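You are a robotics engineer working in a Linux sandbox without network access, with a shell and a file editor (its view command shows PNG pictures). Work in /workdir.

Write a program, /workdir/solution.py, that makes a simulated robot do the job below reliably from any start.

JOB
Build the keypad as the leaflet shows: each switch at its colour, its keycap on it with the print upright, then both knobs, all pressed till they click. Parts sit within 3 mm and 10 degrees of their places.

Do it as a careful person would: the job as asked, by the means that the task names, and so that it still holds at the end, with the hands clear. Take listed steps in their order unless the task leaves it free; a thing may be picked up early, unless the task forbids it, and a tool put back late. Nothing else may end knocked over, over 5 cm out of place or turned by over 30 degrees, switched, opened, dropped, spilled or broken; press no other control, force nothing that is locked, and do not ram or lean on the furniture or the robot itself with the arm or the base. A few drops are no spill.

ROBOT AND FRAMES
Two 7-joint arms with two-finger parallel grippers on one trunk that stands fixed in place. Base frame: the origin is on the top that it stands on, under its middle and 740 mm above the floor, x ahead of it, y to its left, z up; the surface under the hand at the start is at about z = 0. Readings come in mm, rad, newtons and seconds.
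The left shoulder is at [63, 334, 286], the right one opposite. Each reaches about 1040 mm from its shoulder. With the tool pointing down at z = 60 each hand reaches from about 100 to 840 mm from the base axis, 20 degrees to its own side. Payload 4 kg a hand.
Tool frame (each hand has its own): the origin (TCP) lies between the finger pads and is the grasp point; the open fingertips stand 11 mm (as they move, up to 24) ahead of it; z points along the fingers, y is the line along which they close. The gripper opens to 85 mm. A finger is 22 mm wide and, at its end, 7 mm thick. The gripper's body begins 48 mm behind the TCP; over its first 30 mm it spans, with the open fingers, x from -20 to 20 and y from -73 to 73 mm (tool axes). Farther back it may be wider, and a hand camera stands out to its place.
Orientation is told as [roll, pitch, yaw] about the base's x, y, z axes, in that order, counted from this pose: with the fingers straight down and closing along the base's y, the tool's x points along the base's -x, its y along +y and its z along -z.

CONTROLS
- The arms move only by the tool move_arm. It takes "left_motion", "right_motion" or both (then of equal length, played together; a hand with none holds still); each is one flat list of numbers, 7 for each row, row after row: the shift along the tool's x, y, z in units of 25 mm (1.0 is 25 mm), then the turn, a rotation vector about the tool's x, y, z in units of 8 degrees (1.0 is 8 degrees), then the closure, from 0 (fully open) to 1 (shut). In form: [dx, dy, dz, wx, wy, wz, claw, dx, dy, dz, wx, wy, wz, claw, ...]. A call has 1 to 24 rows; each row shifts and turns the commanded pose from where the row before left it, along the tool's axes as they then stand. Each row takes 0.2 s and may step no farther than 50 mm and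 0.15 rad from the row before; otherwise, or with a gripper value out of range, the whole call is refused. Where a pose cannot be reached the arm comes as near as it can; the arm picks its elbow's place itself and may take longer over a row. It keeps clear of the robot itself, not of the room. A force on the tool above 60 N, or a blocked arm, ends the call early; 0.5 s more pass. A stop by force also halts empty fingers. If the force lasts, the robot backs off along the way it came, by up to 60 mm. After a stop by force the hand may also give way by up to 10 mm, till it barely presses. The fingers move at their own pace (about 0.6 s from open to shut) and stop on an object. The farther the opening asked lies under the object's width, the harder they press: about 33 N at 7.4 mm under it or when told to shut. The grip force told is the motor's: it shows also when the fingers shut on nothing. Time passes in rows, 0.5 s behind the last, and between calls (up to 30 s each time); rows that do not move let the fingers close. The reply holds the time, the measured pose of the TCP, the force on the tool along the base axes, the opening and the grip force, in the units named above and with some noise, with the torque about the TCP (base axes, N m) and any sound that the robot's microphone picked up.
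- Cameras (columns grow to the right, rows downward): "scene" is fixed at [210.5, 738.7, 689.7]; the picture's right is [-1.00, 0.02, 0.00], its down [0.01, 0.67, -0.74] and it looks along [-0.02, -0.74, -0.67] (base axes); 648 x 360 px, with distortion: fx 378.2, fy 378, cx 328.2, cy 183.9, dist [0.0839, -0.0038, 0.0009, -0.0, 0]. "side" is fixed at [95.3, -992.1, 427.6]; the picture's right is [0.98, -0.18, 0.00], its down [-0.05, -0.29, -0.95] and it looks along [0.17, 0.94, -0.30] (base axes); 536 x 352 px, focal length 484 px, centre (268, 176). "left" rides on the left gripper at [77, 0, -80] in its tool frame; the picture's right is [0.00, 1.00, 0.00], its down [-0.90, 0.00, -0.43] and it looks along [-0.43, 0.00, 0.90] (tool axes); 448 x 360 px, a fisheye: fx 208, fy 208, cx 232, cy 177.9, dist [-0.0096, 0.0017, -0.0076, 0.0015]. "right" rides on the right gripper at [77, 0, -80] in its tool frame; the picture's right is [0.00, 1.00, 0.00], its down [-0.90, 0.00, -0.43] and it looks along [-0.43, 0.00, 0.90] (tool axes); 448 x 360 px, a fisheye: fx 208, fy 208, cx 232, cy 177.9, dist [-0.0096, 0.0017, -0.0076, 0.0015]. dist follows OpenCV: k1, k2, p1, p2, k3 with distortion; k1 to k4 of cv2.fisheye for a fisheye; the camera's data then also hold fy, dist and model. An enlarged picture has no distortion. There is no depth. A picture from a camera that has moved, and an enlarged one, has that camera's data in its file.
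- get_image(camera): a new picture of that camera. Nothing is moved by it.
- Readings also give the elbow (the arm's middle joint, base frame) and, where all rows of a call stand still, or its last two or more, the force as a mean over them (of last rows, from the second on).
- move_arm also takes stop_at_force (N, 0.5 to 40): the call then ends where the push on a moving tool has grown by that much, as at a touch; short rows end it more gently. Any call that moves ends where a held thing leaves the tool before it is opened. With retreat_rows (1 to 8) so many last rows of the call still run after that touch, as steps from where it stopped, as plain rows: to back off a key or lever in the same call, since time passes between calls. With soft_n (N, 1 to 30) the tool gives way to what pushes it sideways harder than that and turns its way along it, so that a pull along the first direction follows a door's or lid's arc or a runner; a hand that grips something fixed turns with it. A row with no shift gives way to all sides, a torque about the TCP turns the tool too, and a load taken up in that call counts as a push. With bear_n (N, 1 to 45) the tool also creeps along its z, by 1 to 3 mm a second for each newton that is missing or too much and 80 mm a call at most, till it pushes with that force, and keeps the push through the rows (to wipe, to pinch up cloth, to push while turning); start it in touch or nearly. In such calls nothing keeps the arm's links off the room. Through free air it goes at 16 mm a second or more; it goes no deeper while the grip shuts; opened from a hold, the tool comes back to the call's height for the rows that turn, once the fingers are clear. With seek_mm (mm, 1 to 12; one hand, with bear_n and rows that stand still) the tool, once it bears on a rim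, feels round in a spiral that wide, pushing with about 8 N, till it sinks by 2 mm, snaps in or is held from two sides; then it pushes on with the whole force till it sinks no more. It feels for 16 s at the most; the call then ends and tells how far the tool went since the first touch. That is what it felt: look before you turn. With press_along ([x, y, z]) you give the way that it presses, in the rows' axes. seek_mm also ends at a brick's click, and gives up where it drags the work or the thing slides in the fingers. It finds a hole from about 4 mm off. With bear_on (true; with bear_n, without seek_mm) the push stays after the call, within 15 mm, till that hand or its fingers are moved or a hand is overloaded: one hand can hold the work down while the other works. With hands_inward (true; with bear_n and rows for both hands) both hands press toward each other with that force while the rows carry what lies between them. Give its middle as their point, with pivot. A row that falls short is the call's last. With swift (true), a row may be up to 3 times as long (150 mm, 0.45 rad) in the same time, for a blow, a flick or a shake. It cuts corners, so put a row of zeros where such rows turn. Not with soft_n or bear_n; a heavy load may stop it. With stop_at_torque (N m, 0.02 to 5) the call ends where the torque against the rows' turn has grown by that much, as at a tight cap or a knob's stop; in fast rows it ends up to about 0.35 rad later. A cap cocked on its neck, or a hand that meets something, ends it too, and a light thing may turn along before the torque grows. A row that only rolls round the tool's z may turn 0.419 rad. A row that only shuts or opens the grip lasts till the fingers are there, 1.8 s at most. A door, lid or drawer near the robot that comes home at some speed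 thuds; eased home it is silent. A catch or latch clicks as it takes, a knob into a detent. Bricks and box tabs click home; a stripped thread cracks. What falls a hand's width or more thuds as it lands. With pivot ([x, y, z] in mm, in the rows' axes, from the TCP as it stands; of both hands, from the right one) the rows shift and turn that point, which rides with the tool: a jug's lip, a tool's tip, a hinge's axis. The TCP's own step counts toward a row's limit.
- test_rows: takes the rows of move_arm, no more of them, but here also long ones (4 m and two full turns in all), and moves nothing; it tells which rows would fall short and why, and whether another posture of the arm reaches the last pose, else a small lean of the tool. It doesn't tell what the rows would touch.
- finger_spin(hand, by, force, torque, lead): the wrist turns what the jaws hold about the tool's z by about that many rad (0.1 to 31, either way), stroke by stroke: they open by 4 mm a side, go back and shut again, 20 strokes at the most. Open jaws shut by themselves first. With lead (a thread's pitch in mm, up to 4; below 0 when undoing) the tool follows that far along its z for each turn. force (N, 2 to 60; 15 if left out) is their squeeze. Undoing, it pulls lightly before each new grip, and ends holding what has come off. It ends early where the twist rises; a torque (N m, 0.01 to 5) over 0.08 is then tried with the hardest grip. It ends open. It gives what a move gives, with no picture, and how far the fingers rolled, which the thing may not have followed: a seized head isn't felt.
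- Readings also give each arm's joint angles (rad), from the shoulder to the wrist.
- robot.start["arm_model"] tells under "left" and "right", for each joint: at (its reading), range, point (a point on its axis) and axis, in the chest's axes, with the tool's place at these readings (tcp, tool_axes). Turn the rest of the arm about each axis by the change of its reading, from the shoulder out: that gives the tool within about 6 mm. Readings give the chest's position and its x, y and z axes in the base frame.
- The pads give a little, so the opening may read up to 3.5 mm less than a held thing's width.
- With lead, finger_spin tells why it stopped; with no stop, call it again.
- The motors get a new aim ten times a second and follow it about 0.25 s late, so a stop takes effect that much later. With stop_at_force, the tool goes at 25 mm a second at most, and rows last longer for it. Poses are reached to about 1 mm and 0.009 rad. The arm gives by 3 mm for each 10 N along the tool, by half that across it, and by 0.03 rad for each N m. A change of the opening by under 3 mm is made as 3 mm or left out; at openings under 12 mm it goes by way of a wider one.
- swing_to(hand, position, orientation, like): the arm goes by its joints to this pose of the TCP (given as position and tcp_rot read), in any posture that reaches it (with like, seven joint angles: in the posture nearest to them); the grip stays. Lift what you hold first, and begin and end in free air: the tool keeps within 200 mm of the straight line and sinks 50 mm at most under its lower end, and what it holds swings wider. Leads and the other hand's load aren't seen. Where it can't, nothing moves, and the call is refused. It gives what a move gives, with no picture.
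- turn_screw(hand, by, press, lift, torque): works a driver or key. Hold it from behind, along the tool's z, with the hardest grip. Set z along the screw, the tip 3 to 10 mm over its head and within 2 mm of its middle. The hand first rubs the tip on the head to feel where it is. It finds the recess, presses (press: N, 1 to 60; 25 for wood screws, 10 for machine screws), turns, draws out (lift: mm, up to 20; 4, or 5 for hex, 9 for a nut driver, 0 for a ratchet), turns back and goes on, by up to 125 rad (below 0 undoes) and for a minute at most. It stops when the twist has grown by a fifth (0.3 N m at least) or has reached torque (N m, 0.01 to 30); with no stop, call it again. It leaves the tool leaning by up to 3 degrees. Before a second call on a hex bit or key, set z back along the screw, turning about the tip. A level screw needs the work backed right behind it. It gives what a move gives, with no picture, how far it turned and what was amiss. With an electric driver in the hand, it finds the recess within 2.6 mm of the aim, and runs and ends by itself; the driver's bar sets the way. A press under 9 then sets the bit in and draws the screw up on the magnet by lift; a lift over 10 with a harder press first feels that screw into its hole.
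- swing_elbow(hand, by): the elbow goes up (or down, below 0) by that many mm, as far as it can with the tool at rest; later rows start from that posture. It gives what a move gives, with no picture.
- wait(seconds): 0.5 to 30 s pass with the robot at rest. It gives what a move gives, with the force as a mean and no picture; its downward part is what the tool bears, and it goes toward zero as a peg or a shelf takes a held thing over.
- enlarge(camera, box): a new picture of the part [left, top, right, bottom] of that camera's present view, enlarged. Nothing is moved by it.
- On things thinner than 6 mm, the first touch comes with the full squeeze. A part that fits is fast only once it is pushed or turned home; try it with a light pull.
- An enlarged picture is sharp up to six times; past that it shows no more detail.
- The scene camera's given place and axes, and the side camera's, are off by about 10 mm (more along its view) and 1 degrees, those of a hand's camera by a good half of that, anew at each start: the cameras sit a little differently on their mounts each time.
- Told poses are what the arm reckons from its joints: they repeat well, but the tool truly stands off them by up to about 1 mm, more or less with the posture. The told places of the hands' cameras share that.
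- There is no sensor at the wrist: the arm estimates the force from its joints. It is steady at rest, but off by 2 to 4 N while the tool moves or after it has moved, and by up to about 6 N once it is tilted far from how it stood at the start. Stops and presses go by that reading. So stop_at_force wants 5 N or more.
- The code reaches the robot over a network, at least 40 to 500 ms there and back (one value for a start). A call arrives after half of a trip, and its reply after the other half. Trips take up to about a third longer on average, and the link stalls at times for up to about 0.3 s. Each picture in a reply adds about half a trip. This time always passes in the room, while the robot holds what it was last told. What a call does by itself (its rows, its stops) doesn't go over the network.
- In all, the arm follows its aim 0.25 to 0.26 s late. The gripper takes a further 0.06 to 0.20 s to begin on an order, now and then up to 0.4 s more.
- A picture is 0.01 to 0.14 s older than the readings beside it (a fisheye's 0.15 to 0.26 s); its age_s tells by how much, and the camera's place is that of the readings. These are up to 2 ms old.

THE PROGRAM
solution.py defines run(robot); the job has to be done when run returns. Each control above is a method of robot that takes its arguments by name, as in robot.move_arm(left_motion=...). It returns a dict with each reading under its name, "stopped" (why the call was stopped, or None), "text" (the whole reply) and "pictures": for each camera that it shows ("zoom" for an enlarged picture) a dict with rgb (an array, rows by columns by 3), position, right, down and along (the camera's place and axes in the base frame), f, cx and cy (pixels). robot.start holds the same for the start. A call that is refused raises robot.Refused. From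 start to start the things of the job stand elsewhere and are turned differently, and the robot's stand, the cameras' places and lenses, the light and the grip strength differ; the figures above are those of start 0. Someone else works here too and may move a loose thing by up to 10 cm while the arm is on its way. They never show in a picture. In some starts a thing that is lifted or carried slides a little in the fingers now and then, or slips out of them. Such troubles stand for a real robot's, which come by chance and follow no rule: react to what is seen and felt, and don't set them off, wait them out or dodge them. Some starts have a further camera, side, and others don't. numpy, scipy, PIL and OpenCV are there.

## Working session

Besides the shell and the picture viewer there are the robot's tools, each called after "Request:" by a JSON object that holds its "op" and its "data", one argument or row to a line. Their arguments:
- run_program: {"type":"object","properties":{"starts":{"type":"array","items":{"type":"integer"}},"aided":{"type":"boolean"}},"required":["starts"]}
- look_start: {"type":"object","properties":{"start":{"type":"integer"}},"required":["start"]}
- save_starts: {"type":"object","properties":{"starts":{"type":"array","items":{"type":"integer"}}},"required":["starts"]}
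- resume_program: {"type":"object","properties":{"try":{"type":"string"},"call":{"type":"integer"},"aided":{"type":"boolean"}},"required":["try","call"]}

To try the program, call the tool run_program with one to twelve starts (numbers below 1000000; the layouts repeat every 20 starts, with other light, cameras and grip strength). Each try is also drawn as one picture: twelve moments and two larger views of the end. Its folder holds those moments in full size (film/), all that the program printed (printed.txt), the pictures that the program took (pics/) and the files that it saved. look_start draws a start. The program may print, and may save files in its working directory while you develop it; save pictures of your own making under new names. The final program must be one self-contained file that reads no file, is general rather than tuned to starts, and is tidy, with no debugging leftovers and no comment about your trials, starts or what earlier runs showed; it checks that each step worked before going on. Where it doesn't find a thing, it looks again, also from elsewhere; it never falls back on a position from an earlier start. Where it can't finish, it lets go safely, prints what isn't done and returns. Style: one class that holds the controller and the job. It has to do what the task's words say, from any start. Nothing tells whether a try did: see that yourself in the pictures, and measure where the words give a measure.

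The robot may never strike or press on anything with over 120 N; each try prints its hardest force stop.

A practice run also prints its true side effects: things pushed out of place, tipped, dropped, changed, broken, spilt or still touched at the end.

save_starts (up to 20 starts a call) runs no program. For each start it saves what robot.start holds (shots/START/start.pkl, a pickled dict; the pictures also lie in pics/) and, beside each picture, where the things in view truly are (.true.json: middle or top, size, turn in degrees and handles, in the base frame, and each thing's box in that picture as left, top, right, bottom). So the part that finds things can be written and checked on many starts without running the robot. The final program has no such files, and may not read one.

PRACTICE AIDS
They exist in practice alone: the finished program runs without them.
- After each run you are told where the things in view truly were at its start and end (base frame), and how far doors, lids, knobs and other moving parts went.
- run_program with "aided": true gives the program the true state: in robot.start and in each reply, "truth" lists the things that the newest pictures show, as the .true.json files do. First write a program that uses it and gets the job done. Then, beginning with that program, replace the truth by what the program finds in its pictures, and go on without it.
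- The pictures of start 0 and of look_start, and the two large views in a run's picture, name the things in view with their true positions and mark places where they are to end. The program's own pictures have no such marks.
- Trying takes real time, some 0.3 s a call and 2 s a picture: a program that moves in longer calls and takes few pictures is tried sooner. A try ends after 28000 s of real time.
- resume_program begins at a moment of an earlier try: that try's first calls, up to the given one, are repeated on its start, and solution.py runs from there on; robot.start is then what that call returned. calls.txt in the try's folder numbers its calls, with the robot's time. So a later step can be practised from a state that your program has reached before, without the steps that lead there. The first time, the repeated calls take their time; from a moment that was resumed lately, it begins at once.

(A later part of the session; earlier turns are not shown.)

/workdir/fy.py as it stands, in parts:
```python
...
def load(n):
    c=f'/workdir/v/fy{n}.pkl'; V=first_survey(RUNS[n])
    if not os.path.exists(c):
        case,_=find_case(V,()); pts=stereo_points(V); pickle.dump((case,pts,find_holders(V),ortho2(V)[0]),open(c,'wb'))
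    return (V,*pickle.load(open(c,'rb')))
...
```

Request:
{"op": "run_program", "data": {
  "starts": [77,78,79,80,82,85]
}}

```text
start 77: the program ran to its end; ended at 1226 s after 948 calls; force stops 0; side effects: none; picture: runs/037_start77/film.png
truly, at the start (base frame, mm): keypad case middle [270.0, 108.0, 18.0], turned -76.0 degrees; red key switch middle [372.0, 320.0, 18.0], turned -93.0 degrees; red keycap middle [384.0, -127.0, 8.0], turned -88.0 degrees; orange key switch middle [123.0, 288.0, 9.0], turned -37.0 degrees; orange keycap middle [134.0, -4.0, 5.0], turned -130.0 degrees; yellow key switch middle [367.0, 232.0, 18.0], turned -93.0 degrees; yellow keycap middle [355.0, -41.0, 11.0], turned -82.0 degrees; green key switch middle [274.0, 379.0, 9.0], turned -8.0 degrees; green keycap middle [255.0, -144.0, 5.0], turned 29.0 degrees; teal key switch middle [162.0, 231.0, 9.0], turned -104.0 degrees; teal keycap middle [161.0, 59.0, 5.0], turned 54.0 degrees; blue key switch middle [370.0, 276.0, 18.0], turned -93.0 degrees; blue keycap middle [360.0, -173.0, 11.0], turned -84.0 degrees; purple key switch middle [290.0, 367.0, 8.0], turned -114.0 degrees; purple keycap middle [314.0, -130.0, 11.0], turned 0.0 degrees; pink key switch middle [437.0, 413.0, 9.0], turned -3.0 degrees
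truly, at the end (base frame, mm): keypad case middle [267.0, 105.0, 18.0], turned -74.0 degrees; red key switch middle [277.0, 164.0, 23.0], turned -74.0 degrees; red keycap middle [277.0, 164.0, 33.0], turned -74.0 degrees; orange key switch middle [283.0, 143.0, 23.0], turned -74.0 degrees; orange keycap middle [283.0, 143.0, 33.0], turned -74.0 degrees; yellow key switch middle [289.0, 122.0, 23.0], turned -74.0 degrees; yellow keycap middle [289.0, 122.0, 33.0], turned -74.0 degrees; green key switch middle [295.0, 101.0, 23.0], turned -74.0 degrees; green keycap middle [295.0, 101.0, 33.0], turned -74.0 degrees; teal key switch middle [230.0, 151.0, 23.0], turned -74.0 degrees; teal keycap middle [230.0, 151.0, 33.0], turned -74.0 degrees; blue key switch middle [237.0, 130.0, 23.0], turned -74.0 degrees; blue keycap middle [237.0, 130.0, 33.0], turned -74.0 degrees; purple key switch middle [243.0, 109.0, 23.0], turned -74.0 degrees; purple keycap middle [243.0, 109.0, 33.0], turned -74.0 degrees; pink key switch middle [249.0, 87.0, 23.0], turned 16.0 degrees

start 78: the program ran to its end; ended at 862 s after 814 calls; force stops 0; side effects: none; picture: runs/037_start78/film.png
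truly, at the start (base frame, mm): keypad case middle [196.0, -22.0, 18.0], turned -178.0 degrees; red key switch middle [419.0, 256.0, 18.0], turned -85.0 degrees; red keycap middle [337.0, -202.0, 11.0], turned -87.0 degrees; orange key switch middle [246.0, 146.0, 9.0], turned -110.0 degrees; orange keycap middle [323.0, -30.0, 5.0], turned 172.0 degrees; yellow key switch middle [427.0, 168.0, 18.0], turned -85.0 degrees; yellow keycap middle [369.0, 16.0, 5.0], turned -83.0 degrees; green key switch middle [112.0, 217.0, 9.0], turned 1.0 degrees; green keycap middle [220.0, -180.0, 5.0], turned 113.0 degrees; teal key switch middle [182.0, 93.0, 9.0], turned 2.0 degrees; teal keycap middle [319.0, -114.0, 11.0], turned -29.0 degrees; blue key switch middle [423.0, 212.0, 18.0], turned -85.0 degrees; blue keycap middle [275.0, -310.0, 5.0], turned 8.0 degrees; purple key switch middle [283.0, 176.0, 9.0], turned 30.0 degrees; purple keycap middle [269.0, -246.0, 9.0], turned -73.0 degrees; pink key switch middle [415.0, 300.0, 18.0], turned -85.0 degrees
truly, at the end (base frame, mm): keypad case middle [195.0, -20.0, 18.0], turned -178.0 degrees; red key switch middle [250.0, -44.0, 23.0], turned -88.0 degrees; red keycap middle [250.0, -44.0, 33.0], turned -178.0 degrees; orange key switch middle [228.0, -44.0, 23.0], turned -88.0 degrees; orange keycap middle [228.0, -44.0, 33.0], turned -178.0 degrees; yellow key switch middle [206.0, -45.0, 23.0], turned -88.0 degrees; yellow keycap middle [206.0, -45.0, 33.0], turned -178.0 degrees; green key switch middle [184.0, -46.0, 23.0], turned 92.0 degrees; green keycap middle [184.0, -46.0, 33.0], turned -178.0 degrees; teal key switch middle [248.0, 4.0, 23.0], turned 2.0 degrees; teal keycap middle [248.0, 4.0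, 33.0], turned -178.0 degrees; blue key switch middle [226.0, 4.0, 23.0], turned -88.0 degrees; blue keycap middle [226.0, 4.0, 33.0], turned -178.0 degrees; purple key switch middle [204.0, 3.0, 23.0], turned 2.0 degrees; purple keycap middle [204.0, 3.0, 33.0], turned -178.0 degrees; pink key switch middle [182.0, 2.0, 23.0], turned -88.0 degrees

start 79: the program ran to its end; ended at 1290 s after 959 calls; force stops 0; side effects: none; picture: runs/037_start79/film.png
truly, at the start (base frame, mm): keypad case middle [285.0, 118.0, 18.0], turned -81.0 degrees; red key switch middle [381.0, 365.0, 9.0], turned 57.0 degrees; red keycap middle [437.0, 10.0, 5.0], turned 62.0 degrees; orange key switch middle [189.0, 290.0, 9.0], turned 156.0 degrees; orange keycap middle [166.0, 4.0, 5.0], turned 66.0 degrees; yellow key switch middle [430.0, 224.0, 9.0], turned -120.0 degrees; yellow keycap middle [377.0, 94.0, 5.0], turned -46.0 degrees; green key switch middle [250.0, 447.0, 9.0], turned -113.0 degrees; green keycap middle [173.0, -176.0, 5.0], turned 82.0 degrees; teal key switch middle [168.0, 158.0, 9.0], turned 178.0 degrees; teal keycap middle [293.0, -14.0, 11.0], turned -95.0 degrees; blue key switch middle [337.0, 298.0, 18.0], turned -90.0 degrees; blue keycap middle [470.0, -88.0, 5.0], turned -123.0 degrees; purple key switch middle [187.0, 349.0, 9.0], turned -65.0 degrees; purple keycap middle [177.0, -71.0, 5.0], turned -46.0 degrees; pink key switch middle [294.0, 440.0, 9.0], turned -42.0 degrees
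truly, at the end (base frame, mm): keypad case middle [279.0, 120.0, 18.0], turned -79.0 degrees; red key switch middle [293.0, 177.0, 23.0], turned 101.0 degrees; red keycap middle [293.0, 177.0, 33.0], turned -79.0 degrees; orange key switch middle [297.0, 156.0, 23.0], turned -169.0 degrees; orange keycap middle [297.0, 156.0, 33.0], turned -79.0 degrees; yellow key switch middle [301.0, 134.0, 23.0], turned -79.0 degrees; yellow keycap middle [301.0, 134.0, 33.0], turned -79.0 degrees; green key switch middle [306.0, 113.0, 23.0], turned 101.0 degrees; green keycap middle [306.0, 113.0, 33.0], turned -79.0 degrees; teal key switch middle [246.0, 168.0, 23.0], turned -169.0 degrees; teal keycap middle [246.0, 168.0, 33.0], turned -79.0 degrees; blue key switch middle [250.0, 147.0, 23.0], turned -79.0 degrees; blue keycap middle [250.0, 147.0, 33.0], turned -79.0 degrees; purple key switch middle [254.0, 125.0, 23.0], turned -79.0 degrees; purple keycap middle [254.0, 125.0, 33.0], turned -79.0 degrees; pink key switch middle [258.0, 104.0, 23.0], turned -79.0 degrees

start 80: the program ran to its end; ended at 1246 s after 900 calls; force stops 0; side effects: none; picture: runs/037_start80/film.png
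truly, at the start (base frame, mm): keypad case middle [179.0, 17.0, 18.0], turned 132.0 degrees; red key switch middle [409.0, 281.0, 12.0], turned -5.0 degrees; red keycap middle [369.0, -166.0, 5.0], turned -146.0 degrees; orange key switch middle [200.0, 183.0, 9.0], turned -46.0 degrees; orange keycap middle [162.0, -178.0, 5.0], turned -53.0 degrees; yellow key switch middle [297.0, 121.0, 9.0], turned -67.0 degrees; yellow keycap middle [287.0, -114.0, 11.0], turned -84.0 degrees; green key switch middle [96.0, 246.0, 9.0], turned 20.0 degrees; green keycap middle [270.0, -250.0, 11.0], turned -154.0 degrees; teal key switch middle [295.0, 171.0, 9.0], turned -23.0 degrees; teal keycap middle [212.0, -118.0, 8.0], turned 46.0 degrees; blue key switch middle [408.0, 82.0, 9.0], turned 167.0 degrees; blue keycap middle [175.0, -294.0, 5.0], turned 145.0 degrees; purple key switch middle [175.0, 232.0, 9.0], turned -37.0 degrees; purple keycap middle [243.0, -202.0, 11.0], turned -2.0 degrees; pink key switch middle [383.0, 378.0, 9.0], turned 23.0 degrees
truly, at the end (base frame, mm): keypad case middle [179.0, 16.0, 18.0], turned 132.0 degrees; red key switch middle [196.0, -40.0, 23.0], turned 132.0 degrees; red keycap middle [196.0, -40.0, 33.0], turned 132.0 degrees; orange key switch middle [182.0, -24.0, 23.0], turned -48.0 degrees; orange keycap middle [182.0, -24.0, 33.0], turned 132.0 degrees; yellow key switch middle [167.0, -8.0, 23.0], turned -48.0 degrees; yellow keycap middle [167.0, -8.0, 33.0], turned 132.0 degrees; green key switch middle [152.0, 8.0, 23.0], turned 132.0 degrees; green keycap middle [152.0, 8.0, 33.0], turned 132.0 degrees; teal key switch middle [232.0, -8.0, 23.0], turned -48.0 degrees; teal keycap middle [232.0, -8.0, 33.0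], turned 133.0 degrees; blue key switch middle [217.0, 8.0, 23.0], turned 132.0 degrees; blue keycap middle [217.0, 8.0, 33.0], turned 132.0 degrees; purple key switch middle [202.0, 24.0, 23.0], turned -48.0 degrees; purple keycap middle [202.0, 24.0, 33.0], turned 132.0 degrees; pink key switch middle [187.0, 41.0, 23.0], turned 42.0 degrees

start 82: the program ran to its end; ended at 1649 s after 1194 calls; force stops 0; side effects: none; picture: runs/037_start82/film.png
truly, at the start (base frame, mm): keypad case middle [216.0, 221.0, 18.0], turned -71.0 degrees; red key switch middle [237.0, 430.0, 18.0], turned -103.0 degrees; red keycap middle [249.0, 7.0, 11.0], turned 60.0 degrees; orange key switch middle [136.0, 408.0, 9.0], turned 86.0 degrees; orange keycap middle [47.0, 117.0, 5.0], turned -92.0 degrees; yellow key switch middle [237.0, 354.0, 18.0], turned -90.0 degrees; yellow keycap middle [318.0, 223.0, 5.0], turned 73.0 degrees; green key switch middle [64.0, 410.0, 9.0], turned 162.0 degrees; green keycap middle [164.0, -113.0, 5.0], turned 165.0 degrees; teal key switch middle [113.0, 251.0, 9.0], turned 95.0 degrees; teal keycap middle [32.0, 161.0, 5.0], turned 30.0 degrees; blue key switch middle [292.0, 389.0, 8.0], turned -155.0 degrees; blue keycap middle [286.0, -61.0, 5.0], turned 111.0 degrees; purple key switch middle [150.0, 540.0, 9.0], turned 103.0 degrees; purple keycap middle [112.0, 4.0, 5.0], turned -113.0 degrees; pink key switch middle [301.0, 441.0, 9.0], turned 153.0 degrees
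truly, at the end (base frame, mm): keypad case middle [214.0, 218.0, 18.0], turned -71.0 degrees; red key switch middle [220.0, 277.0, 23.0], turned -161.0 degrees; red keycap middle [220.0, 277.0, 33.0], turned -71.0 degrees; orange key switch middle [227.0, 256.0, 23.0], turned -71.0 degrees; orange keycap middle [227.0, 256.0, 33.0], turned -71.0 degrees; yellow key switch middle [234.0, 235.0, 23.0], turned -71.0 degrees; yellow keycap middle [234.0, 235.0, 33.0], turned -71.0 degrees; green key switch middle [241.0, 215.0, 23.0], turned -161.0 degrees; green keycap middle [241.0, 215.0, 33.0], turned -71.0 degrees; teal key switch middle [174.0, 261.0, 23.0], turned 19.0 degrees; teal keycap middle [174.0, 261.0, 33.0], turned -71.0 degrees; blue key switch middle [182.0, 241.0, 23.0], turned 109.0 degrees; blue keycap middle [182.0, 241.0, 33.0], turned -71.0 degrees; purple key switch middle [189.0, 220.0, 23.0], turned -71.0 degrees; purple keycap middle [189.0, 220.0, 33.0], turned -71.0 degrees; pink key switch middle [196.0, 199.0, 23.0], turned 19.0 degrees

start 85: the program ran to its end; ended at 1277 s after 1061 calls; force stops 0; side effects: none; picture: runs/037_start85/film.png
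truly, at the start (base frame, mm): keypad case middle [482.0, -4.0, 18.0], turned 6.0 degrees; red key switch middle [266.0, 53.0, 18.0], turned 8.0 degrees; red keycap middle [753.0, 42.0, 11.0], turned -2.0 degrees; orange key switch middle [271.0, -102.0, 9.0], turned 127.0 degrees; orange keycap middle [550.0, -163.0, 5.0], turned 63.0 degrees; yellow key switch middle [353.0, 65.0, 18.0], turned 8.0 degrees; yellow keycap middle [595.0, -46.0, 5.0], turned -127.0 degrees; green key switch middle [100.0, 25.0, 9.0], turned -158.0 degrees; green keycap middle [789.0, -34.0, 8.0], turned -123.0 degrees; teal key switch middle [407.0, -117.0, 9.0], turned -103.0 degrees; teal keycap middle [482.0, -150.0, 5.0], turned -93.0 degrees; blue key switch middle [317.0, 41.0, 12.0], turned -161.0 degrees; blue keycap middle [797.0, 38.0, 11.0], turned -1.0 degrees; purple key switch middle [381.0, -166.0, 9.0], turned 40.0 degrees; purple keycap middle [612.0, -183.0, 5.0], turned -112.0 degrees; pink key switch middle [206.0, 62.0, 13.0], turned 156.0 degrees
truly, at the end (base frame, mm): keypad case middle [479.0, -4.0, 18.0], turned 6.0 degrees; red key switch middle [423.0, 15.0, 23.0], turned 6.0 degrees; red keycap middle [423.0, 15.0, 33.0], turned 6.0 degrees; orange key switch middle [445.0, 17.0, 23.0], turned 96.0 degrees; orange keycap middle [445.0, 17.0, 33.0], turned 6.0 degrees; yellow key switch middle [466.0, 19.0, 23.0], turned 6.0 degrees; yellow keycap middle [466.0, 19.0, 33.0], turned 6.0 degrees; green key switch middle [488.0, 22.0, 23.0], turned -174.0 degrees; green keycap middle [488.0, 22.0, 33.0], turned 6.0 degrees; teal key switch middle [428.0, -33.0, 23.0], turned -84.0 degrees; teal keycap middle [428.0, -33.0, 33.0], turned 6.0 degrees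; blue key switch middle [450.0, -31.0, 23.0], turned 96.0 degrees; blue keycap middle [450.0, -31.0, 33.0], turned 6.0 degrees; purple key switch middle [472.0, -28.0, 23.0], turned 6.0 degrees; purple keycap middle [472.0, -28.0, 33.0], turned 6.0 degrees; pink key switch middle [493.0, -26.0, 23.0], turned -174.0 degrees
```

```bash
cd /workdir && cat > endv.py <<'E'
import glob,os,cv2,numpy as np,json
rows=[]
for d in sorted(glob.glob('runs/036_*')+glob.glob('runs/037_*')):
    fs=sorted((f for f in glob.glob(d+'/pics/*_zoom.png')),key=lambda f:int(os.path.basename(f).split('_')[0]))
    J=[json.load(open(f[:-3]+'json')) for f in fs]
    hi=np.array([j['position'][2]>400 for j in J]); runs=[];n=0
    for i,h in enumerate(list(hi)+[False]):
        if h: n+=1
        elif n: runs.append((i-n,n)); n=0
    print(d[5:],repr(open(d+'/printed.txt').read().strip()[:60]),'extra surveys at',[os.path.basename(fs[i]).split('_')[0] for i,n in runs[1:] if n>20])
    wide=min(range(len(fs)-6,len(fs)),key=lambda i:J[i]['f'])
    ims=[cv2.resize(cv2.imread(f),(240,240),interpolation=cv2.INTER_AREA) for f in (fs[wide],fs[-1])]
    im=np.hstack(ims); cv2.putText(im,d[9:],(4,16),0,0.55,(0,255,255),2); rows.append(im)
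cv2.imwrite('v/s.png',np.vstack([np.hstack(rows[i:i+3]) for i in range(0,12,3)]))
E
python endv.py; md5sum solution.py
```

```text
036_start71 '' extra surveys at ['161', '303']
036_start72 '' extra surveys at []
036_start73 '' extra surveys at []
036_start74 '' extra surveys at ['226', '436']
036_start75 '' extra surveys at ['239', '444']
036_start76 '' extra surveys at ['369', '971']
037_start77 '' extra surveys at []
037_start78 '' extra surveys at []
037_start79 '' extra surveys at ['263']
037_start80 '' extra surveys at []
037_start82 '' extra surveys at []
037_start85 '' extra surveys at []
ca88adb337c8bb6e6d693c06608a16b1  solution.py
```

View /workdir/v/s.png

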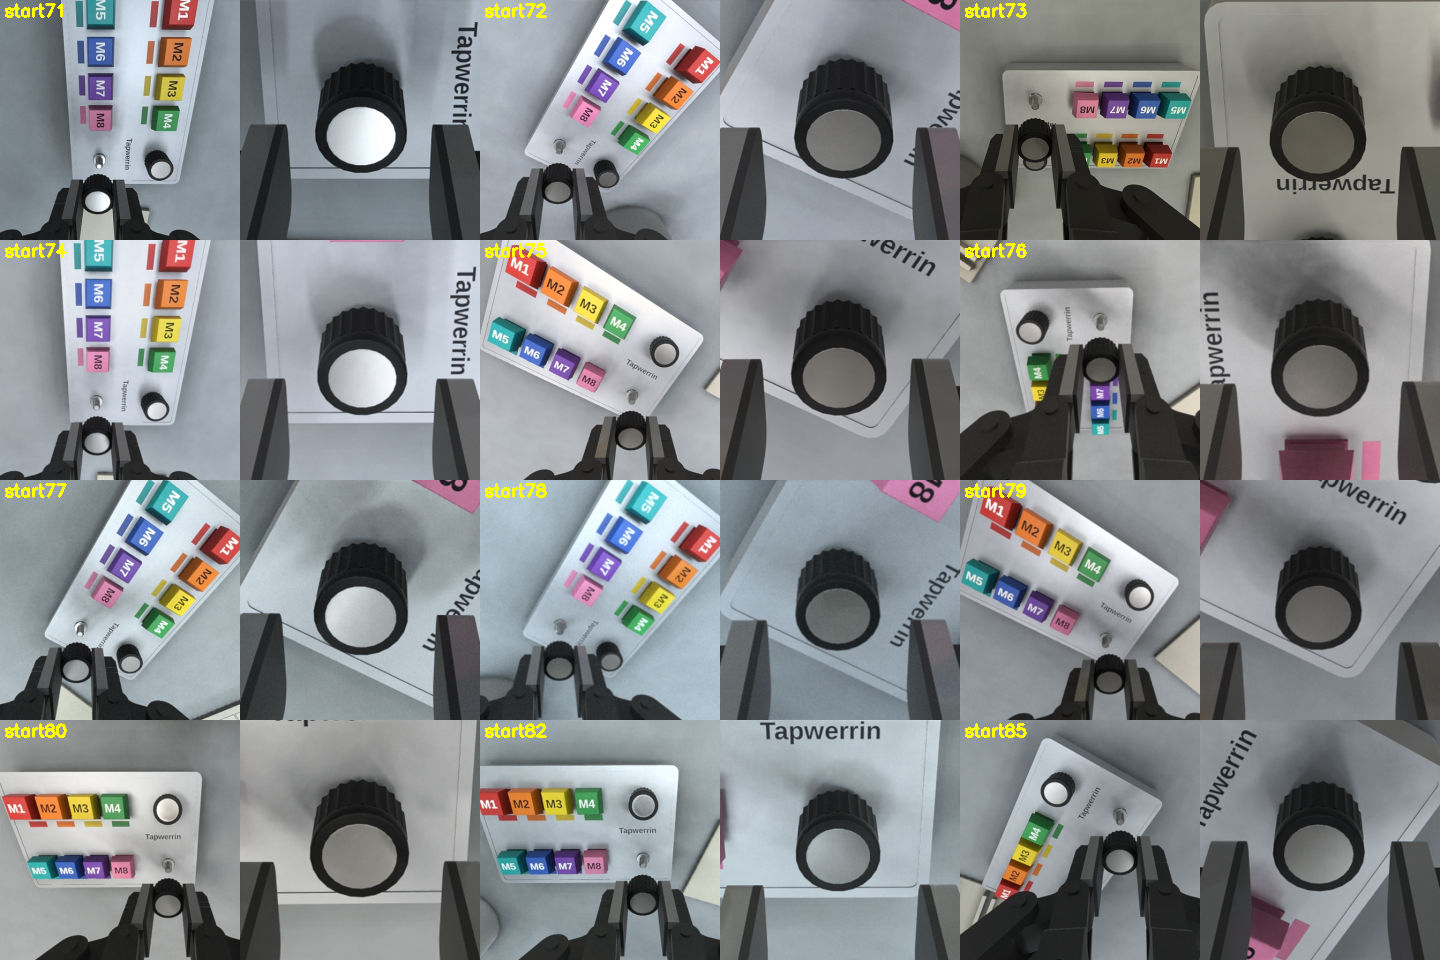

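```bash
cd /workdir && python - <<'E'
import glob,os,cv2,numpy as np,json
def pics(d): return sorted(glob.glob(f'runs/{d}/pics/*_zoom.png'),key=lambda f:int(os.path.basename(f).split('_')[0]))
def num(f): return int(os.path.basename(f).split('_')[0])
def tile(f,t,s=140):
    im=cv2.resize(cv2.imread(f),(s,s),interpolation=cv2.INTER_AREA); cv2.putText(im,t,(3,12),0,0.42,(0,255,255),1); return im
rows=[]
for d,ns in (('036_start71',(161,303)),('036_start74',(226,436)),('036_start75',(239,444)),('036_start76',(369,971)),('037_start79',(263,))):
    fs=pics(d)
    for n in ns: rows.append(np.hstack([tile(f,f'{d[9:]} {num(f)}') for f in [f for f in fs if num(f)<n][-5:]]))
last=[]
for d in ('036_start76','037_start85'):
    fs=pics(d); last+=[tile(f,f'{d[9:]} {num(f)}') for f in (fs[-19],fs[-13])]
rows.append(np.hstack(last+[last[0]*0]))
cv2.imwrite('v/s.png',np.vstack([np.hstack(rows[i:i+2]) for i in range(0,10,2)]))
E
```

```text
(no output)
```

View /workdir/v/s.png

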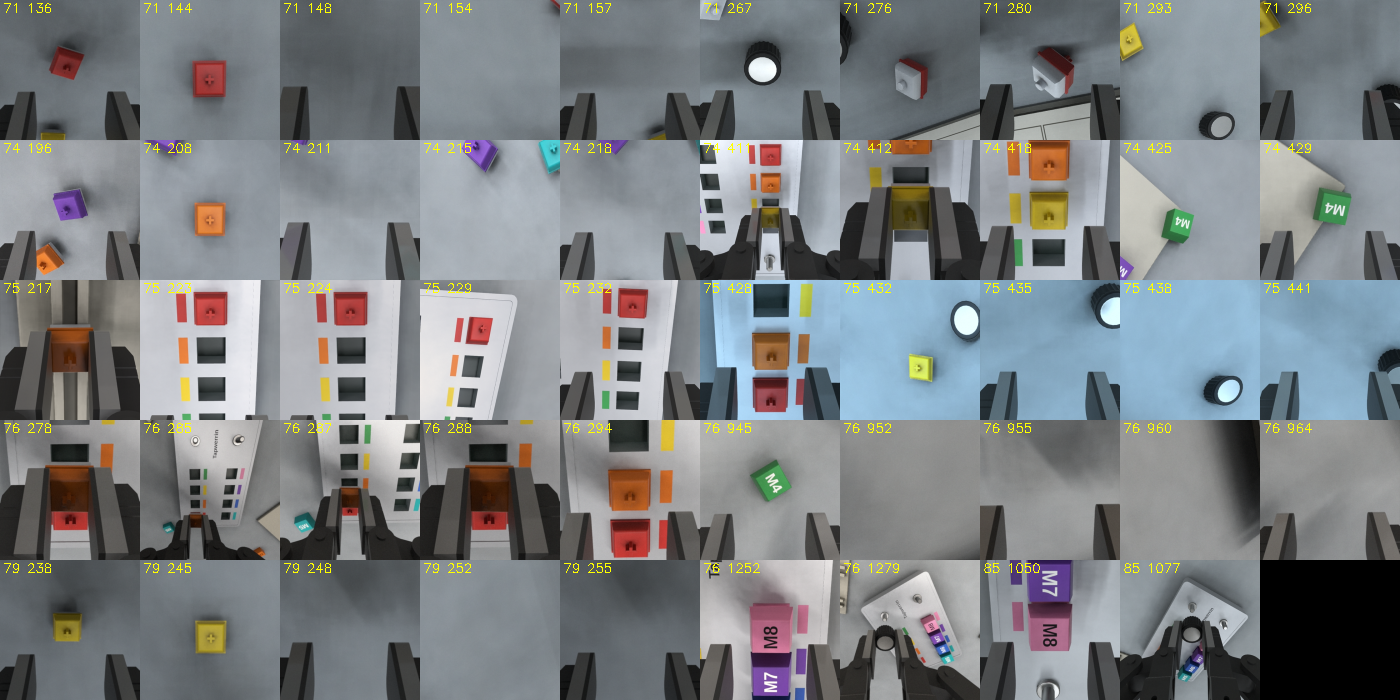

